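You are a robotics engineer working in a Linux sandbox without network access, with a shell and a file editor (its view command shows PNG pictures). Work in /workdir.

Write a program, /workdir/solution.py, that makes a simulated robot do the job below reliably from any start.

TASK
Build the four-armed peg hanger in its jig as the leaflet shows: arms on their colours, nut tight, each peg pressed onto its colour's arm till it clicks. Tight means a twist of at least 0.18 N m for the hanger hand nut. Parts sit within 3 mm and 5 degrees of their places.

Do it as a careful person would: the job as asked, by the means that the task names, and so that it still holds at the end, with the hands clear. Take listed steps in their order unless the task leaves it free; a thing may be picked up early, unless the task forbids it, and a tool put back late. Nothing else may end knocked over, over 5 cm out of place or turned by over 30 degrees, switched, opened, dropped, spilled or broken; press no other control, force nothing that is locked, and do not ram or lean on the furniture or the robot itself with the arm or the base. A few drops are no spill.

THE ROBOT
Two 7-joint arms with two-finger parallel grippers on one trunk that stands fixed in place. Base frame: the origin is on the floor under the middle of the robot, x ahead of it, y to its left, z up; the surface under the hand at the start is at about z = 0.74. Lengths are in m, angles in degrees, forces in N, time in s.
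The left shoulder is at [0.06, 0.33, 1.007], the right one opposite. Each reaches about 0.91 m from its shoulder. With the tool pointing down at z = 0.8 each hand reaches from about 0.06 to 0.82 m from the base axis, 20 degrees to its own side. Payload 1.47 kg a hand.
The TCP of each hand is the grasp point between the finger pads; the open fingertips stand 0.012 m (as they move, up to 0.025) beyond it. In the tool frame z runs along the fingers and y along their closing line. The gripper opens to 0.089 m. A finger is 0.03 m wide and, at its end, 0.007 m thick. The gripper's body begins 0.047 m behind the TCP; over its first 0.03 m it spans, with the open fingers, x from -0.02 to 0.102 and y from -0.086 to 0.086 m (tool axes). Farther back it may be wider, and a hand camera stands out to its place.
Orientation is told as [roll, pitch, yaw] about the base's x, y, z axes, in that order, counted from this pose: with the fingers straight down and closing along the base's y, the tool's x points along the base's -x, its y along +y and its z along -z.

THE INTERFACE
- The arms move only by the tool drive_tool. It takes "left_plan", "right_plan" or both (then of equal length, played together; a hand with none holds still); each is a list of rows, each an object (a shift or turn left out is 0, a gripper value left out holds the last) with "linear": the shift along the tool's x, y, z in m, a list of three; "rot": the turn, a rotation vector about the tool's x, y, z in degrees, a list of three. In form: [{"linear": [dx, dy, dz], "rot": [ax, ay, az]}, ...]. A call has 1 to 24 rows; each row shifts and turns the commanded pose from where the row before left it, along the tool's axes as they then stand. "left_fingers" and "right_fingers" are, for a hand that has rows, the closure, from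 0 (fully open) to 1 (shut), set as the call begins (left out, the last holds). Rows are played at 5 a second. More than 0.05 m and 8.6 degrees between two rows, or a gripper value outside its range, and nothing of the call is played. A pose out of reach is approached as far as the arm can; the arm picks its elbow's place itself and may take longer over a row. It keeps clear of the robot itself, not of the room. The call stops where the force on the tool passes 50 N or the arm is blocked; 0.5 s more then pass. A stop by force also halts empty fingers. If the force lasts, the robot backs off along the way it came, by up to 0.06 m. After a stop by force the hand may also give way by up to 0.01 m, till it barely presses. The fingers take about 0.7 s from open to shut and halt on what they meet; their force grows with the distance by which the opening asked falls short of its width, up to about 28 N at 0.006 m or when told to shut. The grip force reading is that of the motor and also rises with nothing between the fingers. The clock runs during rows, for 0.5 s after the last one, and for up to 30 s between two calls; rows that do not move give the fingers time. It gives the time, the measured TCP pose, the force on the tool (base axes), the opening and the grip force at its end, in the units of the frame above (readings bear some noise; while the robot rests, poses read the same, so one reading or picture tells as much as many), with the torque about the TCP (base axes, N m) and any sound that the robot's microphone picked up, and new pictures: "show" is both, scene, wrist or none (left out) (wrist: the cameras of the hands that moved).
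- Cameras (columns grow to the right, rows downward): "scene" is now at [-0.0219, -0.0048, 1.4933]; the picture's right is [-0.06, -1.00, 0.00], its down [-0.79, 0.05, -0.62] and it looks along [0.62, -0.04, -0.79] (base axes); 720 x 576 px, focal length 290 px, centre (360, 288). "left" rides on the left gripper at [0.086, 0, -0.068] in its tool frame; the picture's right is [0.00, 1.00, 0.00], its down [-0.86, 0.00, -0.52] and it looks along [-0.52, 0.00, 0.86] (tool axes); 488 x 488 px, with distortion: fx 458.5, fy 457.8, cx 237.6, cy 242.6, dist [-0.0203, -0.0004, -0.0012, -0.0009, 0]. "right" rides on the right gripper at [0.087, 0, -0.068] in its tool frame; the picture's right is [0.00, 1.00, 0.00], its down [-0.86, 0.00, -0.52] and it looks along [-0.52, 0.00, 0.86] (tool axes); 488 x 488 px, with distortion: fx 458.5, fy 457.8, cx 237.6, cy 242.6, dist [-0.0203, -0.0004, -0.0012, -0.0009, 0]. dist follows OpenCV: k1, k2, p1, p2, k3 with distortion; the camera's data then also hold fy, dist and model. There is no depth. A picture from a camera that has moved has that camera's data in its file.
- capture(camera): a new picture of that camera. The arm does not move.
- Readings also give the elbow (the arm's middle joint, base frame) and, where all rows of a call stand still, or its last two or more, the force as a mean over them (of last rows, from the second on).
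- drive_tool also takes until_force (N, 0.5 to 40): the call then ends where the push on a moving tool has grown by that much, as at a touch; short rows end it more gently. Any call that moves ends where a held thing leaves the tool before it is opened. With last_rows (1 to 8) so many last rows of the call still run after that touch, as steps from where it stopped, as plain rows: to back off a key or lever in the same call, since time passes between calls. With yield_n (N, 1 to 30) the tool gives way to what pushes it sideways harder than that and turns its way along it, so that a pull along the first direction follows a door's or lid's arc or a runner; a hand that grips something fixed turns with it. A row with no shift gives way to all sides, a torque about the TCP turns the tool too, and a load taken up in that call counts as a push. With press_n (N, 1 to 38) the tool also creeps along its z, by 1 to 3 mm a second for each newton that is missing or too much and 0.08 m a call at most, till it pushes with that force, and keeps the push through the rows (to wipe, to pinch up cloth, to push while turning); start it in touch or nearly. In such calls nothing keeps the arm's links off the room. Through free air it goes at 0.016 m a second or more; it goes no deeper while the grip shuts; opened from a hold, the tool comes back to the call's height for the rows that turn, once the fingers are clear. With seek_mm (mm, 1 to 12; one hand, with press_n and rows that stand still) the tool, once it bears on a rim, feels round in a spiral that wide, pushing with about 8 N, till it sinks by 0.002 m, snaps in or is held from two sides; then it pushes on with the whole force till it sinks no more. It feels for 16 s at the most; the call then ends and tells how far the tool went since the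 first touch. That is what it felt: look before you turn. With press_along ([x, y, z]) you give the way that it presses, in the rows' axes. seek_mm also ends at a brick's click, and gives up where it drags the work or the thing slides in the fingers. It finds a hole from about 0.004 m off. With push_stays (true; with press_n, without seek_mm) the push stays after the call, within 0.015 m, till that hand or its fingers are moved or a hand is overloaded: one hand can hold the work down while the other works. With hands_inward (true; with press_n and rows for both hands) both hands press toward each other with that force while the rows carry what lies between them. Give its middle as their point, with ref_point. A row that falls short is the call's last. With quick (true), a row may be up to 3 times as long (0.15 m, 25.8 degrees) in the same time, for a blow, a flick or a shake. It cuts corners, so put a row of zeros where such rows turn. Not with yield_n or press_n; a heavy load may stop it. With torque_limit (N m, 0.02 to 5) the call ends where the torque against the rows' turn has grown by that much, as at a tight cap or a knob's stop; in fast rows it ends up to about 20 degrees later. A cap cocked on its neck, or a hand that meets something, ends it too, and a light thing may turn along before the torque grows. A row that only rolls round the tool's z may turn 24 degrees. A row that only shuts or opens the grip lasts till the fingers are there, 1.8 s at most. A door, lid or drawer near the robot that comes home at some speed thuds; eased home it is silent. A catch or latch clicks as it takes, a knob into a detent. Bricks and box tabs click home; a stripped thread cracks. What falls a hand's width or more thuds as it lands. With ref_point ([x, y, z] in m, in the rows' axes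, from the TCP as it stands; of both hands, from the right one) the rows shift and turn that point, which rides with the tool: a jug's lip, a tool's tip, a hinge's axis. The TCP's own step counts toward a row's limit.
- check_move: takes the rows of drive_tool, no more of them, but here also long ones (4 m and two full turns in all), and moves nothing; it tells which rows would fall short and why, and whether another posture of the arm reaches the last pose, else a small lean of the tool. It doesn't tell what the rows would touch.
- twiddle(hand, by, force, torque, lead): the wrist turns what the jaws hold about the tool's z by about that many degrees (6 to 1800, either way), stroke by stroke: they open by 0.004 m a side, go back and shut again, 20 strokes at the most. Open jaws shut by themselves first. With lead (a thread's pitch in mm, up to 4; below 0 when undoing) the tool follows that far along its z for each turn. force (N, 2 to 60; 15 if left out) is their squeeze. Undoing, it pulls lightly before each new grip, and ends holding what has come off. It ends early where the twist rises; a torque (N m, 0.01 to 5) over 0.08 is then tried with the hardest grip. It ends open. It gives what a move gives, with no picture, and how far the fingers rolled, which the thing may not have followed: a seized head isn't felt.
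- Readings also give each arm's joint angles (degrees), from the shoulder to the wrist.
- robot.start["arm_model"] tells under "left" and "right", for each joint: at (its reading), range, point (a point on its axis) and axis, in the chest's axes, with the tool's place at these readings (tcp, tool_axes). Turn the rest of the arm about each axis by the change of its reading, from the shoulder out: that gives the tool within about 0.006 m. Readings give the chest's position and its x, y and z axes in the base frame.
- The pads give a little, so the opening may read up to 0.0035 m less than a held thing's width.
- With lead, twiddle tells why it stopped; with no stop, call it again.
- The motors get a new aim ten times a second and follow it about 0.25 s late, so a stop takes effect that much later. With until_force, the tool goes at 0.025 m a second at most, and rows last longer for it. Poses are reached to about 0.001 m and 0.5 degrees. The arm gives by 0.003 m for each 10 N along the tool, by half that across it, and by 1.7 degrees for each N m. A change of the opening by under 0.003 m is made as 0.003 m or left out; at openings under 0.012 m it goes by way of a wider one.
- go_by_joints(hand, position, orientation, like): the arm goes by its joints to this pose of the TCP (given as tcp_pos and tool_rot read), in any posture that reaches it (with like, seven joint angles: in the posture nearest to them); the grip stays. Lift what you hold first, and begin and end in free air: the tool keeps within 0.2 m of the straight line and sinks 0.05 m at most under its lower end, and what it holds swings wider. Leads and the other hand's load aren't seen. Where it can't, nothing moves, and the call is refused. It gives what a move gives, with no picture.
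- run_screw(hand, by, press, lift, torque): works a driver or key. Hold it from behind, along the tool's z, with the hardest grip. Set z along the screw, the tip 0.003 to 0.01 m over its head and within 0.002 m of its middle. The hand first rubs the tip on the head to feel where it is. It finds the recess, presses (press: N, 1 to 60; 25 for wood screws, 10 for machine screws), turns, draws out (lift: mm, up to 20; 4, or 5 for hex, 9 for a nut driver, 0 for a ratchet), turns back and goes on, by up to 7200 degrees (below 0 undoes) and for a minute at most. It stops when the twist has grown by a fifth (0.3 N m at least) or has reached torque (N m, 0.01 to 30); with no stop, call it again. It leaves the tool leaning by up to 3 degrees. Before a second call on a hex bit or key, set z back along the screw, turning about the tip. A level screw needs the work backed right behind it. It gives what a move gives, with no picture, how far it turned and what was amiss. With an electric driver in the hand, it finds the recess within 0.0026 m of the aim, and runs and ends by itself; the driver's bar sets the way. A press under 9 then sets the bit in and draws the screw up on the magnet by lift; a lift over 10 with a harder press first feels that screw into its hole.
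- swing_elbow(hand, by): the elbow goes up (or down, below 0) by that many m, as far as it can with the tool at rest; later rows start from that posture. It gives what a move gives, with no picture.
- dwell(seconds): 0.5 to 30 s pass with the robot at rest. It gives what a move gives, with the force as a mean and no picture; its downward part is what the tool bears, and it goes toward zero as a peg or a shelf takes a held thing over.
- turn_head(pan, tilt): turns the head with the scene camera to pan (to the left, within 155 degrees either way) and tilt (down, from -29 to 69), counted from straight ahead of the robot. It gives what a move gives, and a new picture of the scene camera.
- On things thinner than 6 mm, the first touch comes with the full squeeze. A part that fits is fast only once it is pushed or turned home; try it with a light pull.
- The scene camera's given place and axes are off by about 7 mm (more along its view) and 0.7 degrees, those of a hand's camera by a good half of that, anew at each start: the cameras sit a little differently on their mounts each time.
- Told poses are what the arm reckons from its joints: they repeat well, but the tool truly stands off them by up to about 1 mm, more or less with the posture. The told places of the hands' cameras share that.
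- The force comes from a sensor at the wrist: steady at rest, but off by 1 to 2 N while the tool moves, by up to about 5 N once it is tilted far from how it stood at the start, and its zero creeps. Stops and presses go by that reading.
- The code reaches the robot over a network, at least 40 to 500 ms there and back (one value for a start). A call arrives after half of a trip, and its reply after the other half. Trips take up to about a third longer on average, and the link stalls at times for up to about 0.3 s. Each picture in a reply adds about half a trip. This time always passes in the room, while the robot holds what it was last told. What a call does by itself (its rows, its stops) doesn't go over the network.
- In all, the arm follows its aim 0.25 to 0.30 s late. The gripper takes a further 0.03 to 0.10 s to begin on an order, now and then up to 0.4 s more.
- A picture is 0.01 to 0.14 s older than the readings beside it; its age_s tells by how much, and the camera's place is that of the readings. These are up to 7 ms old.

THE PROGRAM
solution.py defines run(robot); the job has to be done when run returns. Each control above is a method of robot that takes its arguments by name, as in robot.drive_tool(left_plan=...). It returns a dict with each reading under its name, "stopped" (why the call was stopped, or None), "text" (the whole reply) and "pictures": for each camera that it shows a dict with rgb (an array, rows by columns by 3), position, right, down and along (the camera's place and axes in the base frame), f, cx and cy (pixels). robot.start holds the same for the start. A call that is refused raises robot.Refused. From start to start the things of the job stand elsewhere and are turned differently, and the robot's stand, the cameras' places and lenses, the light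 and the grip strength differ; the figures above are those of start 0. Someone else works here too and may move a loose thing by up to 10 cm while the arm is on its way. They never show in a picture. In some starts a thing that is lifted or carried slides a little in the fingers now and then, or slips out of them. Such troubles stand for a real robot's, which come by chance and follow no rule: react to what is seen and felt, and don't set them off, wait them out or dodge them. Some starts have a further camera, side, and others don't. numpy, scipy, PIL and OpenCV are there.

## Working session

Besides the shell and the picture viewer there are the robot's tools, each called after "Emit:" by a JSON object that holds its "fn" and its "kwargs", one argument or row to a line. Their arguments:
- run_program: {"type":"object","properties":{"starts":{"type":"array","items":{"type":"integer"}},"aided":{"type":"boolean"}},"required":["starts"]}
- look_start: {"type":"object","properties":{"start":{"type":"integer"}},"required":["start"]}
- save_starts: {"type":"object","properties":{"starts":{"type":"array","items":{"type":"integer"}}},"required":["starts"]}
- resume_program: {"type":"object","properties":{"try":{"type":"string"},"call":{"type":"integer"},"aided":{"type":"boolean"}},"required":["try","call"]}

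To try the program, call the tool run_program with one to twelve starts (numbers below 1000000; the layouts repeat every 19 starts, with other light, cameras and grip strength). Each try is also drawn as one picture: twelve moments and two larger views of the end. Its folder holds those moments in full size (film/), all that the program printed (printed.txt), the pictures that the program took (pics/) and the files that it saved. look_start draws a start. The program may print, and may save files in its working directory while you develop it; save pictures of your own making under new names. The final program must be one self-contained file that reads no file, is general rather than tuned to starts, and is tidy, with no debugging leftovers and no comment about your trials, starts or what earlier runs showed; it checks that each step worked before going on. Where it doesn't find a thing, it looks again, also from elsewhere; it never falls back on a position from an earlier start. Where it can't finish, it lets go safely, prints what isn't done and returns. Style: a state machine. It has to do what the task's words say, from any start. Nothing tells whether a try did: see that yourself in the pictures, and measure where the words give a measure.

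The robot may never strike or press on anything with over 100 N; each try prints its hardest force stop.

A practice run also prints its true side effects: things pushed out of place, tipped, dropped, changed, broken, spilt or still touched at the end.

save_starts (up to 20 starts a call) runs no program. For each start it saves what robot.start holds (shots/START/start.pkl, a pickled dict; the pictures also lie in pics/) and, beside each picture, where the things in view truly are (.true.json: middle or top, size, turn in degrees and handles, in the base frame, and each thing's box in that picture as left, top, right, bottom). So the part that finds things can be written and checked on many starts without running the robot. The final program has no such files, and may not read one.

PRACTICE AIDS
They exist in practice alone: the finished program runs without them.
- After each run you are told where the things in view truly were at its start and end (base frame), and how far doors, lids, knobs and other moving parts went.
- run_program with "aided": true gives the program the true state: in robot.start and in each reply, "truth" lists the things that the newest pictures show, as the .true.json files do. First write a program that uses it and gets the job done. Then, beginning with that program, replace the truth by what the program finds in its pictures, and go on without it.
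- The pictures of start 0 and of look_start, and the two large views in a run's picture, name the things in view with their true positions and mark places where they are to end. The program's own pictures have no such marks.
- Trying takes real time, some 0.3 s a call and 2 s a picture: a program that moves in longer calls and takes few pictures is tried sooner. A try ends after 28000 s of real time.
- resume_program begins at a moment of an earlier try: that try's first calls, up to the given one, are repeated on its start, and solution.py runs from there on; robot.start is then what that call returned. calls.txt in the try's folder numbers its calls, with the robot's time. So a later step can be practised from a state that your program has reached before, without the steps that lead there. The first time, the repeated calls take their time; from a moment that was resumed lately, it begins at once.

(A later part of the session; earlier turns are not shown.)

Emit:
{"fn": "run_program", "kwargs": {
  "starts": [161,162,163,164,165,166,167,170]
}}

```text
start 161: the program ran to its end; ended at 1119 s after 729 calls; force stops 0; side effects: none; picture: runs/032_start161/film.png
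truly, at the start (base frame, m): pink hanger arm middle [0.521, -0.265, 0.762], turned 0.0 degrees; yellow hanger arm middle [0.622, 0.057, 0.757], turned -98.0 degrees; blue hanger arm middle [0.521, 0.205, 0.762], turned 0.0 degrees; green hanger arm middle [0.475, -0.172, 0.762], turned 170.0 degrees; hanger clamp plate middle [0.525, 0.363, 0.758], turned -103.0 degrees; hanger hand nut middle [0.364, -0.431, 0.748], turned 8.0 degrees; pink hanger peg middle [0.399, -0.273, 0.782], turned 0.0 degrees; pink hanger peg middle [0.399, 0.155, 0.782], turned 0.0 degrees; pink hanger peg middle [0.341, -0.331, 0.782], turned 0.0 degrees; yellow hanger peg middle [0.341, 0.213, 0.782], turned 0.0 degrees; yellow hanger peg middle [0.341, -0.215, 0.782], turned 0.0 degrees; yellow hanger peg middle [0.399, 0.271, 0.782], turned 0.0 degrees; blue hanger peg middle [0.399, 0.213, 0.782], turned 0.0 degrees; blue hanger peg middle [0.341, 0.271, 0.782], turned 0.0 degrees; blue hanger peg middle [0.399, -0.215, 0.782], turned 0.0 degrees; green hanger peg middle [0.341, -0.273, 0.782], turned 0.0 degrees
truly, at the end (base frame, m): pink hanger arm middle [0.525, -0.092, 0.847], turned -44.0 degrees; yellow hanger arm middle [0.523, 0.032, 0.847], turned 45.0 degrees; blue hanger arm middle [0.399, 0.032, 0.847], turned 135.0 degrees; green hanger arm middle [0.4, -0.093, 0.847], turned -135.0 degrees; hanger clamp plate middle [0.462, -0.03, 0.856], turned 109.0 degrees; hanger hand nut middle [0.461, -0.03, 0.871], turned 38.0 degrees; pink hanger peg middle [0.543, -0.11, 0.877], turned -45.0 degrees; pink hanger peg middle [0.515, -0.082, 0.877], turned -44.0 degrees; pink hanger peg middle [0.572, -0.138, 0.877], turned -44.0 degrees; yellow hanger peg middle [0.542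, 0.05, 0.877], turned 45.0 degrees; yellow hanger peg middle [0.57, 0.079, 0.877], turned 45.0 degrees; yellow hanger peg middle [0.513, 0.022, 0.877], turned 46.0 degrees; blue hanger peg middle [0.381, 0.051, 0.877], turned -46.0 degrees; blue hanger peg middle [0.353, 0.079, 0.877], turned -45.0 degrees; blue hanger peg middle [0.41, 0.022, 0.877], turned 135.0 degrees; green hanger peg middle [0.382, -0.111, 0.877], turned 45.0 degrees
yellow peg: it does not click
blue peg: it does not click
The hanger is built.

start 162: the program ran to its end; ended at 1479 s after 758 calls; force stops 0; side effects: none; picture: runs/032_start162/film.png
truly, at the start (base frame, m): pink hanger arm middle [0.671, -0.265, 0.762], turned 0.0 degrees; yellow hanger arm middle [0.793, 0.006, 0.747], turned 93.0 degrees; blue hanger arm middle [0.671, 0.205, 0.762], turned 0.0 degrees; green hanger arm middle [0.625, -0.163, 0.762], turned 57.0 degrees; hanger clamp plate middle [0.745, 0.299, 0.761], turned -62.0 degrees; hanger hand nut middle [0.737, -0.37, 0.762], turned 82.0 degrees; pink hanger peg middle [0.549, -0.273, 0.782], turned 0.0 degrees; pink hanger peg middle [0.549, 0.155, 0.782], turned 0.0 degrees; pink hanger peg middle [0.491, -0.331, 0.782], turned 0.0 degrees; yellow hanger peg middle [0.491, 0.213, 0.782], turned 0.0 degrees; yellow hanger peg middle [0.491, -0.215, 0.782], turned 0.0 degrees; yellow hanger peg middle [0.549, 0.271, 0.782], turned 0.0 degrees; blue hanger peg middle [0.549, 0.213, 0.782], turned 0.0 degrees; blue hanger peg middle [0.491, 0.271, 0.782], turned 0.0 degrees; blue hanger peg middle [0.549, -0.215, 0.782], turned 0.0 degrees; green hanger peg middle [0.491, -0.273, 0.782], turned 0.0 degrees
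truly, at the end (base frame, m): pink hanger arm middle [0.674, -0.092, 0.847], turned -45.0 degrees; yellow hanger arm middle [0.674, 0.034, 0.847], turned 45.0 degrees; blue hanger arm middle [0.55, 0.034, 0.847], turned 135.0 degrees; green hanger arm middle [0.55, -0.091, 0.847], turned -135.0 degrees; hanger clamp plate middle [0.612, -0.029, 0.856], turned 137.0 degrees; hanger hand nut middle [0.612, -0.029, 0.871], turned -137.0 degrees; pink hanger peg middle [0.664, -0.082, 0.877], turned -46.0 degrees; pink hanger peg middle [0.721, -0.138, 0.877], turned -45.0 degrees; pink hanger peg middle [0.692, -0.11, 0.877], turned 135.0 degrees; yellow hanger peg middle [0.692, 0.052, 0.877], turned -135.0 degrees; yellow hanger peg middle [0.72, 0.08, 0.877], turned 45.0 degrees; yellow hanger peg middle [0.664, 0.023, 0.877], turned -134.0 degrees; blue hanger peg middle [0.532, 0.052, 0.877], turned -45.0 degrees; blue hanger peg middle [0.504, 0.08, 0.877], turned -45.0 degrees; blue hanger peg middle [0.56, 0.023, 0.877], turned 136.0 degrees; green hanger peg middle [0.532, -0.109, 0.877], turned 45.0 degrees
The hanger is built.

start 163: the program ran to its end; ended at 1029 s after 640 calls; force stops 0; side effects: none; picture: runs/032_start163/film.png
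truly, at the start (base frame, m): pink hanger arm middle [0.621, -0.215, 0.762], turned 0.0 degrees; yellow hanger arm middle [0.621, 0.2, 0.762], turned 0.0 degrees; blue hanger arm middle [0.621, 0.255, 0.762], turned 0.0 degrees; green hanger arm middle [0.621, -0.16, 0.762], turned 0.0 degrees; hanger clamp plate middle [0.688, 0.397, 0.761], turned 94.0 degrees; hanger hand nut middle [0.61, -0.332, 0.762], turned 135.0 degrees; pink hanger peg middle [0.499, -0.223, 0.782], turned 0.0 degrees; pink hanger peg middle [0.499, 0.205, 0.782], turned 0.0 degrees; pink hanger peg middle [0.441, -0.281, 0.782], turned 0.0 degrees; yellow hanger peg middle [0.441, 0.263, 0.782], turned 0.0 degrees; yellow hanger peg middle [0.441, -0.165, 0.782], turned 0.0 degrees; yellow hanger peg middle [0.499, 0.321, 0.782], turned 0.0 degrees; blue hanger peg middle [0.499, 0.263, 0.782], turned 0.0 degrees; blue hanger peg middle [0.441, 0.321, 0.782], turned 0.0 degrees; blue hanger peg middle [0.499, -0.165, 0.782], turned 0.0 degrees; green hanger peg middle [0.441, -0.223, 0.782], turned 0.0 degrees
truly, at the end (base frame, m): pink hanger arm middle [0.624, -0.044, 0.847], turned -44.0 degrees; yellow hanger arm middle [0.623, 0.082, 0.847], turned 45.0 degrees; blue hanger arm middle [0.5, 0.082, 0.847], turned 135.0 degrees; green hanger arm middle [0.499, -0.043, 0.847], turned -135.0 degrees; hanger clamp plate middle [0.562, 0.019, 0.856], turned -31.0 degrees; hanger hand nut middle [0.561, 0.019, 0.871], turned 74.0 degrees; pink hanger peg middle [0.642, -0.062, 0.877], turned -45.0 degrees; pink hanger peg middle [0.614, -0.034, 0.877], turned -45.0 degrees; pink hanger peg middle [0.671, -0.09, 0.877], turned 136.0 degrees; yellow hanger peg middle [0.641, 0.1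, 0.877], turned 46.0 degrees; yellow hanger peg middle [0.669, 0.129, 0.877], turned 45.0 degrees; yellow hanger peg middle [0.613, 0.072, 0.877], turned 46.0 degrees; blue hanger peg middle [0.482, 0.1, 0.877], turned -45.0 degrees; blue hanger peg middle [0.454, 0.129, 0.877], turned -46.0 degrees; blue hanger peg middle [0.51, 0.072, 0.877], turned 135.0 degrees; green hanger peg middle [0.481, -0.061, 0.877], turned 45.0 degrees
The hanger is built.

start 164: the program ran to its end; ended at 1077 s after 697 calls; force stops 0; side effects: none; picture: runs/032_start164/film.png
truly, at the start (base frame, m): pink hanger arm middle [0.548, -0.281, 0.762], turned 177.0 degrees; yellow hanger arm middle [0.585, 0.155, 0.747], turned 95.0 degrees; blue hanger arm middle [0.493, 0.154, 0.762], turned -122.0 degrees; green hanger arm middle [0.281, 0.008, 0.762], turned -147.0 degrees; hanger clamp plate middle [0.515, 0.352, 0.761], turned 103.0 degrees; hanger hand nut middle [0.438, -0.385, 0.762], turned -100.0 degrees; pink hanger peg middle [0.349, -0.273, 0.782], turned 0.0 degrees; pink hanger peg middle [0.349, 0.155, 0.782], turned 0.0 degrees; pink hanger peg middle [0.291, -0.331, 0.782], turned 0.0 degrees; yellow hanger peg middle [0.291, 0.213, 0.782], turned 0.0 degrees; yellow hanger peg middle [0.291, -0.215, 0.782], turned 0.0 degrees; yellow hanger peg middle [0.349, 0.271, 0.782], turned 0.0 degrees; blue hanger peg middle [0.349, 0.213, 0.782], turned 0.0 degrees; blue hanger peg middle [0.291, 0.271, 0.782], turned 0.0 degrees; blue hanger peg middle [0.349, -0.215, 0.782], turned 0.0 degrees; green hanger peg middle [0.291, -0.273, 0.782], turned 0.0 degrees
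truly, at the end (base frame, m): pink hanger arm middle [0.474, -0.094, 0.847], turned -45.0 degrees; yellow hanger arm middle [0.474, 0.031, 0.847], turned 45.0 degrees; blue hanger arm middle [0.35, 0.031, 0.847], turned 134.0 degrees; green hanger arm middle [0.349, -0.093, 0.847], turned -135.0 degrees; hanger clamp plate middle [0.411, -0.031, 0.856], turned -156.0 degrees; hanger hand nut middle [0.411, -0.032, 0.871], turned -100.0 degrees; pink hanger peg middle [0.492, -0.112, 0.877], turned -45.0 degrees; pink hanger peg middle [0.464, -0.084, 0.877], turned -45.0 degrees; pink hanger peg middle [0.52, -0.14, 0.877], turned -45.0 degrees; yellow hanger peg middle [0.492, 0.049, 0.877], turned 46.0 degrees; yellow hanger peg middle [0.52, 0.077, 0.877], turned 45.0 degrees; yellow hanger peg middle [0.463, 0.02, 0.877], turned 46.0 degrees; blue hanger peg middle [0.332, 0.05, 0.877], turned -46.0 degrees; blue hanger peg middle [0.304, 0.078, 0.877], turned -46.0 degrees; blue hanger peg middle [0.36, 0.021, 0.877], turned 134.0 degrees; green hanger peg middle [0.331, -0.111, 0.877], turned 45.0 degrees
blue arm: it is not where it was
yellow peg: it does not click
blue peg: it does not click
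The hanger is built.

start 165: the program ran to its end; ended at 1156 s after 655 calls; force stops 0; side effects: none; picture: runs/032_start165/film.png
truly, at the start (base frame, m): pink hanger arm middle [0.571, -0.265, 0.762], turned 0.0 degrees; yellow hanger arm middle [0.571, 0.15, 0.762], turned 0.0 degrees; blue hanger arm middle [0.571, 0.205, 0.762], turned 0.0 degrees; green hanger arm middle [0.571, -0.21, 0.762], turned 0.0 degrees; hanger clamp plate middle [0.527, 0.363, 0.758], turned -9.0 degrees; hanger hand nut middle [0.473, -0.439, 0.748], turned -31.0 degrees; pink hanger peg middle [0.449, -0.273, 0.782], turned 0.0 degrees; pink hanger peg middle [0.449, 0.155, 0.782], turned 0.0 degrees; pink hanger peg middle [0.391, -0.331, 0.782], turned 0.0 degrees; yellow hanger peg middle [0.391, 0.213, 0.782], turned 0.0 degrees; yellow hanger peg middle [0.391, -0.215, 0.782], turned 0.0 degrees; yellow hanger peg middle [0.449, 0.271, 0.782], turned 0.0 degrees; blue hanger peg middle [0.449, 0.213, 0.782], turned 0.0 degrees; blue hanger peg middle [0.391, 0.271, 0.782], turned 0.0 degrees; blue hanger peg middle [0.449, -0.215, 0.782], turned 0.0 degrees; green hanger peg middle [0.391, -0.273, 0.782], turned 0.0 degrees
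truly, at the end (base frame, m): pink hanger arm middle [0.574, -0.092, 0.847], turned -44.0 degrees; yellow hanger arm middle [0.573, 0.033, 0.847], turned 46.0 degrees; blue hanger arm middle [0.449, 0.033, 0.847], turned 136.0 degrees; green hanger arm middle [0.45, -0.092, 0.847], turned -134.0 degrees; hanger clamp plate middle [0.511, -0.029, 0.856], turned -150.0 degrees; hanger hand nut middle [0.511, -0.029, 0.871], turned -29.0 degrees; pink hanger peg middle [0.593, -0.11, 0.877], turned -44.0 degrees; pink hanger peg middle [0.564, -0.082, 0.877], turned -44.0 degrees; pink hanger peg middle [0.621, -0.138, 0.877], turned -44.0 degrees; yellow hanger peg middle [0.591, 0.051, 0.877], turned 46.0 degrees; yellow hanger peg middle [0.619, 0.08, 0.877], turned 46.0 degrees; yellow hanger peg middle [0.563, 0.023, 0.877], turned 46.0 degrees; blue hanger peg middle [0.431, 0.05, 0.877], turned -44.0 degrees; blue hanger peg middle [0.402, 0.078, 0.877], turned -45.0 degrees; blue hanger peg middle [0.459, 0.022, 0.877], turned -44.0 degrees; green hanger peg middle [0.432, -0.111, 0.877], turned 46.0 degrees
The hanger is built.

start 166: the program ran to its end; ended at 1177 s after 701 calls; force stops 0; side effects: none; picture: runs/032_start166/film.png
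truly, at the start (base frame, m): pink hanger arm middle [0.692, -0.326, 0.762], turned -178.0 degrees; yellow hanger arm middle [0.621, 0.1, 0.762], turned 0.0 degrees; blue hanger arm middle [0.621, 0.155, 0.762], turned 0.0 degrees; green hanger arm middle [0.621, -0.26, 0.762], turned 0.0 degrees; hanger clamp plate middle [0.635, 0.313, 0.758], turned 168.0 degrees; hanger hand nut middle [0.521, -0.473, 0.755], turned 67.0 degrees; pink hanger peg middle [0.499, -0.323, 0.782], turned 0.0 degrees; pink hanger peg middle [0.499, 0.105, 0.782], turned 0.0 degrees; pink hanger peg middle [0.441, -0.381, 0.782], turned 0.0 degrees; yellow hanger peg middle [0.441, 0.163, 0.782], turned 0.0 degrees; yellow hanger peg middle [0.441, -0.265, 0.782], turned 0.0 degrees; yellow hanger peg middle [0.499, 0.221, 0.782], turned 0.0 degrees; blue hanger peg middle [0.499, 0.163, 0.782], turned 0.0 degrees; blue hanger peg middle [0.441, 0.221, 0.782], turned 0.0 degrees; blue hanger peg middle [0.499, -0.265, 0.782], turned 0.0 degrees; green hanger peg middle [0.441, -0.323, 0.782], turned 0.0 degrees
truly, at the end (base frame, m): pink hanger arm middle [0.625, -0.141, 0.847], turned -45.0 degrees; yellow hanger arm middle [0.625, -0.016, 0.847], turned 44.0 degrees; blue hanger arm middle [0.5, -0.016, 0.847], turned 135.0 degrees; green hanger arm middle [0.5, -0.141, 0.847], turned -135.0 degrees; hanger clamp plate middle [0.562, -0.079, 0.856], turned 28.0 degrees; hanger hand nut middle [0.562, -0.079, 0.871], turned -89.0 degrees; pink hanger peg middle [0.614, -0.131, 0.877], turned -46.0 degrees; pink hanger peg middle [0.671, -0.188, 0.877], turned -45.0 degrees; pink hanger peg middle [0.643, -0.159, 0.877], turned -45.0 degrees; yellow hanger peg middle [0.644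, 0.001, 0.877], turned -135.0 degrees; yellow hanger peg middle [0.672, 0.029, 0.877], turned 45.0 degrees; yellow hanger peg middle [0.615, -0.027, 0.877], turned -136.0 degrees; blue hanger peg middle [0.481, 0.002, 0.877], turned -45.0 degrees; blue hanger peg middle [0.453, 0.03, 0.877], turned -45.0 degrees; blue hanger peg middle [0.51, -0.027, 0.877], turned -45.0 degrees; green hanger peg middle [0.482, -0.159, 0.877], turned 45.0 degrees
The hanger is built.

start 167: the program ran to its end; ended at 1189 s after 680 calls; force stops 0; side effects: none; picture: runs/032_start167/film.png
truly, at the start (base frame, m): pink hanger arm middle [0.601, -0.312, 0.762], turned -23.0 degrees; yellow hanger arm middle [0.67, 0.214, 0.761], turned -167.0 degrees; blue hanger arm middle [0.571, 0.155, 0.762], turned 0.0 degrees; green hanger arm middle [0.637, -0.118, 0.762], turned -134.0 degrees; hanger clamp plate middle [0.481, 0.31, 0.758], turned -71.0 degrees; hanger hand nut middle [0.468, -0.451, 0.762], turned -8.0 degrees; pink hanger peg middle [0.449, -0.323, 0.782], turned 0.0 degrees; pink hanger peg middle [0.449, 0.105, 0.782], turned 0.0 degrees; pink hanger peg middle [0.391, -0.381, 0.782], turned 0.0 degrees; yellow hanger peg middle [0.391, 0.163, 0.782], turned 0.0 degrees; yellow hanger peg middle [0.391, -0.265, 0.782], turned 0.0 degrees; yellow hanger peg middle [0.449, 0.221, 0.782], turned 0.0 degrees; blue hanger peg middle [0.449, 0.163, 0.782], turned 0.0 degrees; blue hanger peg middle [0.391, 0.221, 0.782], turned 0.0 degrees; blue hanger peg middle [0.449, -0.265, 0.782], turned 0.0 degrees; green hanger peg middle [0.391, -0.323, 0.782], turned 0.0 degrees
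truly, at the end (base frame, m): pink hanger arm middle [0.573, -0.142, 0.847], turned -46.0 degrees; yellow hanger arm middle [0.574, -0.016, 0.847], turned 45.0 degrees; blue hanger arm middle [0.449, -0.016, 0.847], turned 134.0 degrees; green hanger arm middle [0.449, -0.141, 0.847], turned -135.0 degrees; hanger clamp plate middle [0.511, -0.079, 0.856], turned 140.0 degrees; hanger hand nut middle [0.511, -0.079, 0.871], turned 98.0 degrees; pink hanger peg middle [0.563, -0.131, 0.877], turned -46.0 degrees; pink hanger peg middle [0.619, -0.189, 0.877], turned -46.0 degrees; pink hanger peg middle [0.591, -0.16, 0.877], turned -46.0 degrees; yellow hanger peg middle [0.592, 0.002, 0.877], turned 45.0 degrees; yellow hanger peg middle [0.62, 0.03, 0.877], turned 45.0 degrees; yellow hanger peg middle [0.563, -0.026, 0.877], turned 45.0 degrees; blue hanger peg middle [0.431, 0.002, 0.877], turned -46.0 degrees; blue hanger peg middle [0.403, 0.031, 0.877], turned -45.0 degrees; blue hanger peg middle [0.459, -0.027, 0.877], turned -45.0 degrees; green hanger peg middle [0.431, -0.159, 0.877], turned 45.0 degrees
The hanger is built.

start 170: the program ran to its end; ended at 1285 s after 766 calls; force stops 0; side effects: none; picture: runs/032_start170/film.png
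truly, at the start (base frame, m): pink hanger arm middle [0.767, -0.292, 0.762], turned 166.0 degrees; yellow hanger arm middle [0.771, 0.153, 0.762], turned -166.0 degrees; blue hanger arm middle [0.721, 0.205, 0.762], turned 0.0 degrees; green hanger arm middle [0.741, -0.178, 0.762], turned -164.0 degrees; hanger clamp plate middle [0.546, 0.348, 0.761], turned -100.0 degrees; hanger hand nut middle [0.579, -0.401, 0.762], turned 67.0 degrees; pink hanger peg middle [0.599, -0.273, 0.782], turned 0.0 degrees; pink hanger peg middle [0.599, 0.155, 0.782], turned 0.0 degrees; pink hanger peg middle [0.541, -0.331, 0.782], turned 0.0 degrees; yellow hanger peg middle [0.541, 0.213, 0.782], turned 0.0 degrees; yellow hanger peg middle [0.541, -0.215, 0.782], turned 0.0 degrees; yellow hanger peg middle [0.599, 0.271, 0.782], turned 0.0 degrees; blue hanger peg middle [0.599, 0.213, 0.782], turned 0.0 degrees; blue hanger peg middle [0.541, 0.271, 0.782], turned 0.0 degrees; blue hanger peg middle [0.599, -0.215, 0.782], turned 0.0 degrees; green hanger peg middle [0.541, -0.273, 0.782], turned 0.0 degrees
truly, at the end (base frame, m): pink hanger arm middle [0.724, -0.091, 0.847], turned -45.0 degrees; yellow hanger arm middle [0.724, 0.033, 0.847], turned 45.0 degrees; blue hanger arm middle [0.599, 0.034, 0.847], turned 134.0 degrees; green hanger arm middle [0.599, -0.091, 0.847], turned -135.0 degrees; hanger clamp plate middle [0.662, -0.029, 0.856], turned -46.0 degrees; hanger hand nut middle [0.661, -0.029, 0.871], turned -106.0 degrees; pink hanger peg middle [0.714, -0.081, 0.877], turned 135.0 degrees; pink hanger peg middle [0.742, -0.109, 0.877], turned -46.0 degrees; pink hanger peg middle [0.77, -0.137, 0.877], turned 135.0 degrees; yellow hanger peg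 middle [0.742, 0.051, 0.877], turned -135.0 degrees; yellow hanger peg middle [0.77, 0.08, 0.877], turned 45.0 degrees; yellow hanger peg middle [0.714, 0.023, 0.877], turned -135.0 degrees; blue hanger peg middle [0.581, 0.052, 0.877], turned -45.0 degrees; blue hanger peg middle [0.553, 0.081, 0.877], turned -46.0 degrees; blue hanger peg middle [0.609, 0.024, 0.877], turned -45.0 degrees; green hanger peg middle [0.581, -0.109, 0.877], turned 45.0 degrees
yellow peg: it does not click
yellow peg: it does not click
yellow peg: it does not click
The hanger is built.
```

```bash
cd /workdir && md5sum solution.py && cat dev/ends.py && python3 dev/ends.py 032 && ls runs | tail -12
```

```text
49e1aae896bbedd2107a61a5222e3da0  solution.py
import sys,glob,json; sys.path.insert(0,'dev')
from load import *
ims=[];lab=[]
for run in sorted(glob.glob(f'runs/{sys.argv[1]}_*')):
    pics=sorted(glob.glob(run+'/pics/*.png'),key=lambda p:int(os.path.basename(p).split('_')[0]))
    im=cv2.imread(pics[-int(sys.argv[2]) if len(sys.argv)>2 else -1])[...,::-1]; ims.append(im[30:430,44:444]); lab.append(run.split('start')[1])
mont(ims,4,labels=lab,scale=0.8)
030_start154
030_start156
030_start159
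031_start152
032_start161
032_start162
032_start163
032_start164
032_start165
032_start166
032_start167
032_start170
```

View /workdir/pics/m.png

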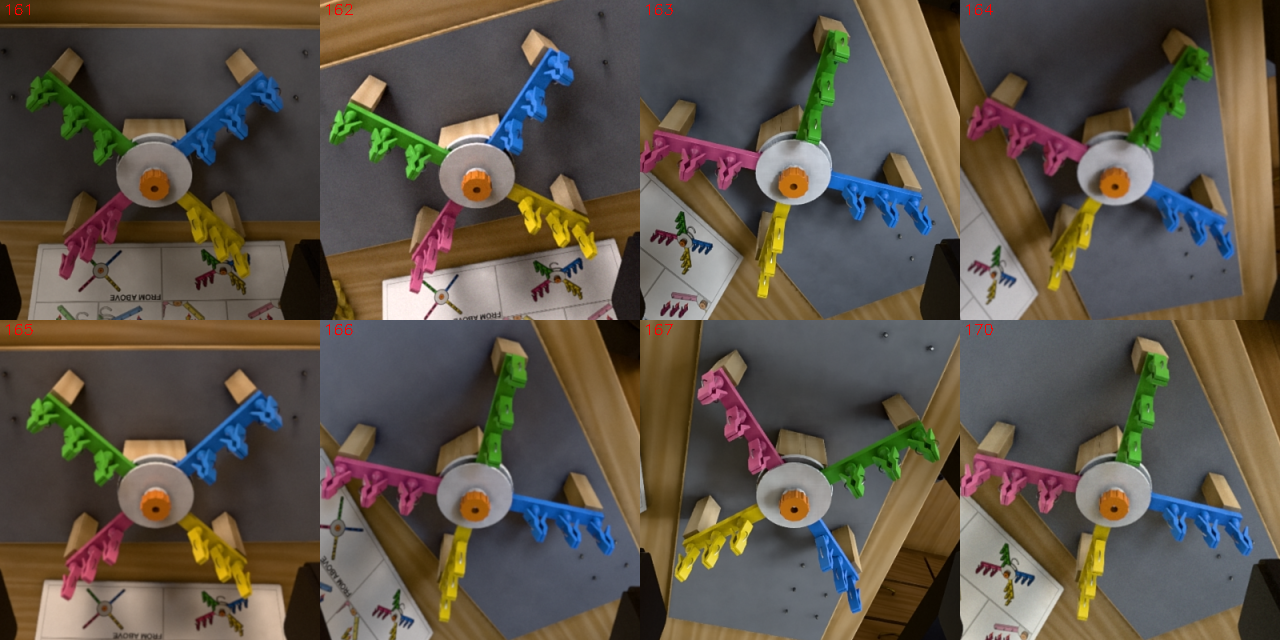

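```bash
cd /workdir && ls runs/032_start162 runs/032_start162/film | head -40; cat runs/032_start162/printed.txt | tail -20
```

```text
runs/032_start162:
calls.txt
film
film.png
pics
printed.txt
solution.py

runs/032_start162/film:
00_0s.png
01_38s.png
02_94s.png
03_138s.png
04_230s.png
05_321s.png
06_497s.png
07_684s.png
08_903s.png
09_1057s.png
10_1303s.png
11_1479s.png
The hanger is built.
```

Emit:
{"fn": "run_program", "kwargs": {
  "starts": [168,169,171,172,173,174,175,176]
}}

```text
start 168: the program ran to its end; ended at 1605 s after 1018 calls; force stops 0; side effects: none; picture: runs/033_start168/film.png
truly, at the start (base frame, m): pink hanger arm middle [0.655, -0.314, 0.762], turned 2.0 degrees; yellow hanger arm middle [0.621, 0.1, 0.762], turned 0.0 degrees; blue hanger arm middle [0.621, 0.155, 0.762], turned 0.0 degrees; green hanger arm middle [0.397, -0.068, 0.759], turned -62.0 degrees; hanger clamp plate middle [0.473, 0.295, 0.761], turned 9.0 degrees; hanger hand nut middle [0.555, -0.391, 0.762], turned 28.0 degrees; pink hanger peg middle [0.499, -0.323, 0.782], turned 0.0 degrees; pink hanger peg middle [0.499, 0.105, 0.782], turned 0.0 degrees; pink hanger peg middle [0.441, -0.381, 0.782], turned 0.0 degrees; yellow hanger peg middle [0.441, 0.163, 0.782], turned 0.0 degrees; yellow hanger peg middle [0.441, -0.265, 0.782], turned 0.0 degrees; yellow hanger peg middle [0.499, 0.221, 0.782], turned 0.0 degrees; blue hanger peg middle [0.499, 0.163, 0.782], turned 0.0 degrees; blue hanger peg middle [0.441, 0.221, 0.782], turned 0.0 degrees; blue hanger peg middle [0.499, -0.265, 0.782], turned 0.0 degrees; green hanger peg middle [0.441, -0.323, 0.782], turned 0.0 degrees
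truly, at the end (base frame, m): pink hanger arm middle [0.623, -0.142, 0.847], turned -45.0 degrees; yellow hanger arm middle [0.624, -0.016, 0.847], turned 45.0 degrees; blue hanger arm middle [0.499, -0.017, 0.847], turned 135.0 degrees; green hanger arm middle [0.499, -0.141, 0.847], turned -135.0 degrees; hanger clamp plate middle [0.561, -0.079, 0.856], turned -119.0 degrees; hanger hand nut middle [0.561, -0.079, 0.871], turned 174.0 degrees; pink hanger peg middle [0.613, -0.131, 0.877], turned -45.0 degrees; pink hanger peg middle [0.641, -0.16, 0.877], turned -46.0 degrees; pink hanger peg middle [0.67, -0.188, 0.877], turned -45.0 degrees; yellow hanger peg middle [0.643, 0.001, 0.877], turned 45.0 degrees; yellow hanger peg middle [0.671, 0.03, 0.877], turned 45.0 degrees; yellow hanger peg middle [0.614, -0.027, 0.877], turned 45.0 degrees; blue hanger peg middle [0.481, 0.002, 0.877], turned -46.0 degrees; blue hanger peg middle [0.453, 0.03, 0.877], turned -46.0 degrees; blue hanger peg middle [0.509, -0.027, 0.877], turned -45.0 degrees; green hanger peg middle [0.509, -0.131, 0.877], turned 44.0 degrees
pink peg: it left the fingers
green peg: it left the fingers
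green peg: it does not click
green peg: it does not click
green peg: it does not click
green peg: it left the fingers
The hanger is built.

start 169: the program ran to its end; ended at 1182 s after 742 calls; force stops 0; side effects: none; picture: runs/033_start169/film.png
truly, at the start (base frame, m): pink hanger arm middle [0.72, -0.335, 0.762], turned 161.0 degrees; yellow hanger arm middle [0.671, 0.1, 0.762], turned 0.0 degrees; blue hanger arm middle [0.718, 0.153, 0.762], turned 179.0 degrees; green hanger arm middle [0.492, -0.108, 0.762], turned 129.0 degrees; hanger clamp plate middle [0.711, 0.266, 0.761], turned -88.0 degrees; hanger hand nut middle [0.712, -0.412, 0.762], turned -59.0 degrees; pink hanger peg middle [0.549, -0.323, 0.782], turned 0.0 degrees; pink hanger peg middle [0.549, 0.105, 0.782], turned 0.0 degrees; pink hanger peg middle [0.491, -0.381, 0.782], turned 0.0 degrees; yellow hanger peg middle [0.491, 0.163, 0.782], turned 0.0 degrees; yellow hanger peg middle [0.491, -0.265, 0.782], turned 0.0 degrees; yellow hanger peg middle [0.549, 0.221, 0.782], turned 0.0 degrees; blue hanger peg middle [0.549, 0.163, 0.782], turned 0.0 degrees; blue hanger peg middle [0.491, 0.221, 0.782], turned 0.0 degrees; blue hanger peg middle [0.549, -0.265, 0.782], turned 0.0 degrees; green hanger peg middle [0.491, -0.323, 0.782], turned 0.0 degrees
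truly, at the end (base frame, m): pink hanger arm middle [0.673, -0.143, 0.847], turned -45.0 degrees; yellow hanger arm middle [0.674, -0.018, 0.847], turned 45.0 degrees; blue hanger arm middle [0.549, -0.018, 0.847], turned 135.0 degrees; green hanger arm middle [0.549, -0.142, 0.847], turned -136.0 degrees; hanger clamp plate middle [0.611, -0.08, 0.856], turned 82.0 degrees; hanger hand nut middle [0.611, -0.081, 0.871], turned 98.0 degrees; pink hanger peg middle [0.663, -0.133, 0.877], turned -45.0 degrees; pink hanger peg middle [0.719, -0.19, 0.877], turned -45.0 degrees; pink hanger peg middle [0.691, -0.161, 0.877], turned -45.0 degrees; yellow hanger peg middle [0.691, 0.0, 0.877], turned -134.0 degrees; yellow hanger peg middle [0.72, 0.029, 0.877], turned 46.0 degrees; yellow hanger peg middle [0.663, -0.028, 0.877], turned -135.0 degrees; blue hanger peg middle [0.531, 0.0, 0.877], turned -45.0 degrees; blue hanger peg middle [0.503, 0.029, 0.877], turned -45.0 degrees; blue hanger peg middle [0.559, -0.028, 0.877], turned 135.0 degrees; green hanger peg middle [0.53, -0.16, 0.877], turned 44.0 degrees
white clamp plate: it is not where it was
blue peg: it does not click
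The hanger is built.

start 171: the program ran to its end; ended at 1088 s after 659 calls; force stops 0; side effects: none; picture: runs/033_start171/film.png
truly, at the start (base frame, m): pink hanger arm middle [0.621, -0.315, 0.762], turned 0.0 degrees; yellow hanger arm middle [0.621, 0.1, 0.762], turned 0.0 degrees; blue hanger arm middle [0.621, 0.155, 0.762], turned 0.0 degrees; green hanger arm middle [0.621, -0.26, 0.762], turned 0.0 degrees; hanger clamp plate middle [0.692, 0.255, 0.761], turned -116.0 degrees; hanger hand nut middle [0.521, -0.452, 0.762], turned 7.0 degrees; pink hanger peg middle [0.499, -0.323, 0.782], turned 0.0 degrees; pink hanger peg middle [0.499, 0.105, 0.782], turned 0.0 degrees; pink hanger peg middle [0.441, -0.381, 0.782], turned 0.0 degrees; yellow hanger peg middle [0.441, 0.163, 0.782], turned 0.0 degrees; yellow hanger peg middle [0.441, -0.265, 0.782], turned 0.0 degrees; yellow hanger peg middle [0.499, 0.221, 0.782], turned 0.0 degrees; blue hanger peg middle [0.499, 0.163, 0.782], turned 0.0 degrees; blue hanger peg middle [0.441, 0.221, 0.782], turned 0.0 degrees; blue hanger peg middle [0.499, -0.265, 0.782], turned 0.0 degrees; green hanger peg middle [0.441, -0.323, 0.782], turned 0.0 degrees
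truly, at the end (base frame, m): pink hanger arm middle [0.625, -0.143, 0.847], turned -45.0 degrees; yellow hanger arm middle [0.624, -0.017, 0.847], turned 46.0 degrees; blue hanger arm middle [0.5, -0.018, 0.847], turned 135.0 degrees; green hanger arm middle [0.499, -0.143, 0.847], turned -135.0 degrees; hanger clamp plate middle [0.562, -0.08, 0.856], turned 155.0 degrees; hanger hand nut middle [0.561, -0.081, 0.871], turned 101.0 degrees; pink hanger peg middle [0.614, -0.133, 0.877], turned -45.0 degrees; pink hanger peg middle [0.671, -0.189, 0.877], turned -45.0 degrees; pink hanger peg middle [0.643, -0.161, 0.877], turned -45.0 degrees; yellow hanger peg middle [0.642, 0.001, 0.877], turned 46.0 degrees; yellow hanger peg middle [0.67, 0.029, 0.877], turned 47.0 degrees; yellow hanger peg middle [0.614, -0.028, 0.877], turned 46.0 degrees; blue hanger peg middle [0.482, 0.0, 0.877], turned -45.0 degrees; blue hanger peg middle [0.453, 0.028, 0.877], turned -45.0 degrees; blue hanger peg middle [0.51, -0.028, 0.877], turned -45.0 degrees; green hanger peg middle [0.481, -0.161, 0.877], turned 45.0 degrees
The hanger is built.

start 172: the program ran to its end; ended at 1703 s after 824 calls; force stops 0; side effects: none; picture: runs/033_start172/film.png
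truly, at the start (base frame, m): pink hanger arm middle [0.6, -0.339, 0.762], turned 159.0 degrees; yellow hanger arm middle [0.571, 0.1, 0.762], turned 0.0 degrees; blue hanger arm middle [0.632, 0.169, 0.762], turned 177.0 degrees; green hanger arm middle [0.393, -0.069, 0.762], turned 117.0 degrees; hanger clamp plate middle [0.667, 0.272, 0.759], turned -74.0 degrees; hanger hand nut middle [0.559, -0.444, 0.762], turned 108.0 degrees; pink hanger peg middle [0.449, -0.323, 0.782], turned 0.0 degrees; pink hanger peg middle [0.449, 0.105, 0.782], turned 0.0 degrees; pink hanger peg middle [0.391, -0.381, 0.782], turned 0.0 degrees; yellow hanger peg middle [0.391, 0.163, 0.782], turned 0.0 degrees; yellow hanger peg middle [0.391, -0.265, 0.782], turned 0.0 degrees; yellow hanger peg middle [0.449, 0.221, 0.782], turned 0.0 degrees; blue hanger peg middle [0.449, 0.163, 0.782], turned 0.0 degrees; blue hanger peg middle [0.391, 0.221, 0.782], turned 0.0 degrees; blue hanger peg middle [0.449, -0.265, 0.782], turned 0.0 degrees; green hanger peg middle [0.391, -0.323, 0.782], turned 0.0 degrees
truly, at the end (base frame, m): pink hanger arm middle [0.575, -0.143, 0.847], turned -45.0 degrees; yellow hanger arm middle [0.574, -0.018, 0.847], turned 45.0 degrees; blue hanger arm middle [0.449, -0.018, 0.847], turned 135.0 degrees; green hanger arm middle [0.449, -0.142, 0.847], turned -135.0 degrees; hanger clamp plate middle [0.512, -0.08, 0.856], turned -145.0 degrees; hanger hand nut middle [0.511, -0.08, 0.871], turned 153.0 degrees; pink hanger peg middle [0.564, -0.133, 0.877], turned -45.0 degrees; pink hanger peg middle [0.621, -0.189, 0.877], turned -45.0 degrees; pink hanger peg middle [0.593, -0.161, 0.877], turned -45.0 degrees; yellow hanger peg middle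 [0.592, 0.0, 0.877], turned 45.0 degrees; yellow hanger peg middle [0.62, 0.028, 0.877], turned 45.0 degrees; yellow hanger peg middle [0.564, -0.028, 0.877], turned 46.0 degrees; blue hanger peg middle [0.431, 0.0, 0.877], turned -45.0 degrees; blue hanger peg middle [0.403, 0.028, 0.877], turned -46.0 degrees; blue hanger peg middle [0.459, -0.029, 0.877], turned -45.0 degrees; green hanger peg middle [0.431, -0.16, 0.877], turned 44.0 degrees
green arm: it is not where it was
pink arm: it left the fingers
orange nut: it left the fingers
yellow peg: it does not click
green peg: it does not click
The hanger is built.

start 173: the program ran to its end; ended at 1198 s after 770 calls; force stops 1, the hardest at 50 N; side effects: none; picture: runs/033_start173/film.png
truly, at the start (base frame, m): pink hanger arm middle [0.521, -0.265, 0.762], turned 0.0 degrees; yellow hanger arm middle [0.521, 0.15, 0.762], turned 0.0 degrees; blue hanger arm middle [0.521, 0.205, 0.762], turned 0.0 degrees; green hanger arm middle [0.482, -0.138, 0.762], turned -160.0 degrees; hanger clamp plate middle [0.46, 0.357, 0.759], turned 21.0 degrees; hanger hand nut middle [0.445, -0.407, 0.762], turned 72.0 degrees; pink hanger peg middle [0.399, -0.273, 0.782], turned 0.0 degrees; pink hanger peg middle [0.399, 0.155, 0.782], turned 0.0 degrees; pink hanger peg middle [0.341, -0.331, 0.782], turned 0.0 degrees; yellow hanger peg middle [0.341, 0.213, 0.782], turned 0.0 degrees; yellow hanger peg middle [0.341, -0.215, 0.782], turned 0.0 degrees; yellow hanger peg middle [0.399, 0.271, 0.782], turned 0.0 degrees; blue hanger peg middle [0.399, 0.213, 0.782], turned 0.0 degrees; blue hanger peg middle [0.341, 0.271, 0.782], turned 0.0 degrees; blue hanger peg middle [0.399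, -0.215, 0.782], turned 0.0 degrees; green hanger peg middle [0.341, -0.273, 0.782], turned 0.0 degrees
truly, at the end (base frame, m): pink hanger arm middle [0.524, -0.092, 0.847], turned -45.0 degrees; yellow hanger arm middle [0.524, 0.034, 0.847], turned 45.0 degrees; blue hanger arm middle [0.399, 0.034, 0.847], turned 135.0 degrees; green hanger arm middle [0.399, -0.091, 0.847], turned -134.0 degrees; hanger clamp plate middle [0.462, -0.029, 0.856], turned -120.0 degrees; hanger hand nut middle [0.461, -0.029, 0.871], turned 166.0 degrees; pink hanger peg middle [0.542, -0.11, 0.877], turned -46.0 degrees; pink hanger peg middle [0.513, -0.081, 0.877], turned -45.0 degrees; pink hanger peg middle [0.57, -0.138, 0.877], turned -45.0 degrees; yellow hanger peg middle [0.542, 0.052, 0.877], turned 46.0 degrees; yellow hanger peg middle [0.57, 0.08, 0.877], turned 45.0 degrees; yellow hanger peg middle [0.514, 0.024, 0.877], turned 46.0 degrees; blue hanger peg middle [0.381, 0.052, 0.877], turned -45.0 degrees; blue hanger peg middle [0.353, 0.08, 0.877], turned -45.0 degrees; blue hanger peg middle [0.409, 0.023, 0.877], turned -44.0 degrees; green hanger peg middle [0.381, -0.109, 0.877], turned 46.0 degrees
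white clamp plate: it does not go down
orange nut: it left the fingers
yellow peg: it does not click
yellow peg: it does not click
yellow peg: it does not click
The hanger is built.

start 174: the program ran to its end; ended at 1081 s after 704 calls; force stops 0; side effects: none; picture: runs/033_start174/film.png
truly, at the start (base frame, m): pink hanger arm middle [0.571, -0.265, 0.762], turned 0.0 degrees; yellow hanger arm middle [0.571, 0.15, 0.762], turned 0.0 degrees; blue hanger arm middle [0.671, 0.027, 0.759], turned -102.0 degrees; green hanger arm middle [0.5, -0.147, 0.762], turned -167.0 degrees; hanger clamp plate middle [0.635, 0.348, 0.761], turned 30.0 degrees; hanger hand nut middle [0.351, -0.401, 0.756], turned 27.0 degrees; pink hanger peg middle [0.449, -0.273, 0.782], turned 0.0 degrees; pink hanger peg middle [0.449, 0.155, 0.782], turned 0.0 degrees; pink hanger peg middle [0.391, -0.331, 0.782], turned 0.0 degrees; yellow hanger peg middle [0.391, 0.213, 0.782], turned 0.0 degrees; yellow hanger peg middle [0.391, -0.215, 0.782], turned 0.0 degrees; yellow hanger peg middle [0.449, 0.271, 0.782], turned 0.0 degrees; blue hanger peg middle [0.449, 0.213, 0.782], turned 0.0 degrees; blue hanger peg middle [0.391, 0.271, 0.782], turned 0.0 degrees; blue hanger peg middle [0.449, -0.215, 0.782], turned 0.0 degrees; green hanger peg middle [0.391, -0.273, 0.782], turned 0.0 degrees
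truly, at the end (base frame, m): pink hanger arm middle [0.574, -0.092, 0.847], turned -45.0 degrees; yellow hanger arm middle [0.574, 0.034, 0.847], turned 46.0 degrees; blue hanger arm middle [0.45, 0.034, 0.847], turned 135.0 degrees; green hanger arm middle [0.449, -0.091, 0.847], turned -135.0 degrees; hanger clamp plate middle [0.511, -0.029, 0.856], turned 47.0 degrees; hanger hand nut middle [0.511, -0.029, 0.871], turned -73.0 degrees; pink hanger peg middle [0.592, -0.11, 0.877], turned -45.0 degrees; pink hanger peg middle [0.564, -0.082, 0.877], turned -44.0 degrees; pink hanger peg middle [0.621, -0.138, 0.877], turned -44.0 degrees; yellow hanger peg middle [0.592, 0.052, 0.877], turned 46.0 degrees; yellow hanger peg middle [0.62, 0.081, 0.877], turned 46.0 degrees; yellow hanger peg middle [0.564, 0.024, 0.877], turned 47.0 degrees; blue hanger peg middle [0.432, 0.052, 0.877], turned -45.0 degrees; blue hanger peg middle [0.404, 0.081, 0.877], turned -45.0 degrees; blue hanger peg middle [0.46, 0.024, 0.877], turned 135.0 degrees; green hanger peg middle [0.431, -0.109, 0.877], turned 45.0 degrees
green peg: it does not click
The hanger is built.

start 175: the program ran to its end; ended at 1413 s after 730 calls; force stops 0; side effects: none; picture: runs/033_start175/film.png
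truly, at the start (base frame, m): pink hanger arm middle [0.671, -0.215, 0.762], turned 0.0 degrees; yellow hanger arm middle [0.671, 0.2, 0.762], turned 0.0 degrees; blue hanger arm middle [0.731, 0.299, 0.762], turned -127.0 degrees; green hanger arm middle [0.636, -0.07, 0.762], turned -170.0 degrees; hanger clamp plate middle [0.511, 0.405, 0.76], turned 171.0 degrees; hanger hand nut middle [0.63, -0.325, 0.762], turned 146.0 degrees; pink hanger peg middle [0.549, -0.223, 0.782], turned 0.0 degrees; pink hanger peg middle [0.549, 0.205, 0.782], turned 0.0 degrees; pink hanger peg middle [0.491, -0.281, 0.782], turned 0.0 degrees; yellow hanger peg middle [0.491, 0.263, 0.782], turned 0.0 degrees; yellow hanger peg middle [0.491, -0.165, 0.782], turned 0.0 degrees; yellow hanger peg middle [0.549, 0.321, 0.782], turned 0.0 degrees; blue hanger peg middle [0.549, 0.263, 0.782], turned 0.0 degrees; blue hanger peg middle [0.491, 0.321, 0.782], turned 0.0 degrees; blue hanger peg middle [0.549, -0.165, 0.782], turned 0.0 degrees; green hanger peg middle [0.491, -0.223, 0.782], turned 0.0 degrees
truly, at the end (base frame, m): pink hanger arm middle [0.673, -0.043, 0.847], turned -45.0 degrees; yellow hanger arm middle [0.674, 0.083, 0.847], turned 45.0 degrees; blue hanger arm middle [0.549, 0.082, 0.847], turned 135.0 degrees; green hanger arm middle [0.549, -0.042, 0.847], turned -135.0 degrees; hanger clamp plate middle [0.611, 0.02, 0.856], turned 26.0 degrees; hanger hand nut middle [0.611, 0.02, 0.871], turned -35.0 degrees; pink hanger peg middle [0.663, -0.033, 0.877], turned 134.0 degrees; yellow hanger peg middle [0.692, 0.101, 0.877], turned 45.0 degrees; yellow hanger peg middle [0.72, 0.129, 0.877], turned 45.0 degrees; yellow hanger peg middle [0.664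, 0.072, 0.877], turned 45.0 degrees; blue hanger peg middle [0.531, 0.1, 0.877], turned -44.0 degrees; blue hanger peg middle [0.502, 0.128, 0.877], turned -44.0 degrees; blue hanger peg middle [0.559, 0.072, 0.877], turned -44.0 degrees; green hanger peg middle [0.503, -0.089, 0.877], turned -135.0 degrees; green hanger peg middle [0.559, -0.032, 0.877], turned 44.0 degrees; clothes chest top right drawer middle [0.147, 0.783, 0.894], slid to 0.0 (shut 0.0, open 0.336)
truly, parts that move: clothes chest top right drawer slides from 0 (shut) to 336 (open) mm: 0 at the start, 0 to 0 on the way, 0 at the end
pink peg: it does not click
pink peg: it does not click
pink peg: it does not click
The hanger is built.

start 176: the program ran to its end; ended at 1304 s after 716 calls; force stops 0; side effects: none; picture: runs/033_start176/film.png
truly, at the start (base frame, m): pink hanger arm middle [0.571, -0.265, 0.762], turned 0.0 degrees; yellow hanger arm middle [0.571, 0.15, 0.762], turned 0.0 degrees; blue hanger arm middle [0.6, 0.208, 0.762], turned 2.0 degrees; green hanger arm middle [0.607, -0.169, 0.762], turned -23.0 degrees; hanger clamp plate middle [0.607, 0.33, 0.761], turned 0.0 degrees; hanger hand nut middle [0.478, -0.4, 0.762], turned 132.0 degrees; pink hanger peg middle [0.449, -0.273, 0.782], turned 0.0 degrees; pink hanger peg middle [0.449, 0.155, 0.782], turned 0.0 degrees; pink hanger peg middle [0.391, -0.331, 0.782], turned 0.0 degrees; yellow hanger peg middle [0.391, 0.213, 0.782], turned 0.0 degrees; yellow hanger peg middle [0.391, -0.215, 0.782], turned 0.0 degrees; yellow hanger peg middle [0.449, 0.271, 0.782], turned 0.0 degrees; blue hanger peg middle [0.449, 0.213, 0.782], turned 0.0 degrees; blue hanger peg middle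 [0.391, 0.271, 0.782], turned 0.0 degrees; blue hanger peg middle [0.449, -0.215, 0.782], turned 0.0 degrees; green hanger peg middle [0.391, -0.273, 0.782], turned 0.0 degrees
truly, at the end (base frame, m): pink hanger arm middle [0.574, -0.092, 0.847], turned -45.0 degrees; yellow hanger arm middle [0.575, 0.033, 0.847], turned 44.0 degrees; blue hanger arm middle [0.45, 0.034, 0.847], turned 134.0 degrees; green hanger arm middle [0.449, -0.091, 0.847], turned -135.0 degrees; hanger clamp plate middle [0.512, -0.029, 0.856], turned 100.0 degrees; hanger hand nut middle [0.511, -0.029, 0.871], turned -103.0 degrees; pink hanger peg middle [0.592, -0.11, 0.877], turned -45.0 degrees; pink hanger peg middle [0.564, -0.082, 0.877], turned -44.0 degrees; pink hanger peg middle [0.621, -0.138, 0.877], turned -44.0 degrees; yellow hanger peg middle [0.594, 0.051, 0.877], turned 45.0 degrees; yellow hanger peg middle [0.622, 0.079, 0.877], turned 45.0 degrees; yellow hanger peg middle [0.565, 0.023, 0.877], turned 44.0 degrees; blue hanger peg middle [0.432, 0.052, 0.877], turned -46.0 degrees; blue hanger peg middle [0.404, 0.081, 0.877], turned -46.0 degrees; blue hanger peg middle [0.46, 0.024, 0.877], turned 135.0 degrees; green hanger peg middle [0.431, -0.109, 0.877], turned 45.0 degrees
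pink arm: it left the fingers
blue peg: it does not click
The hanger is built.
```

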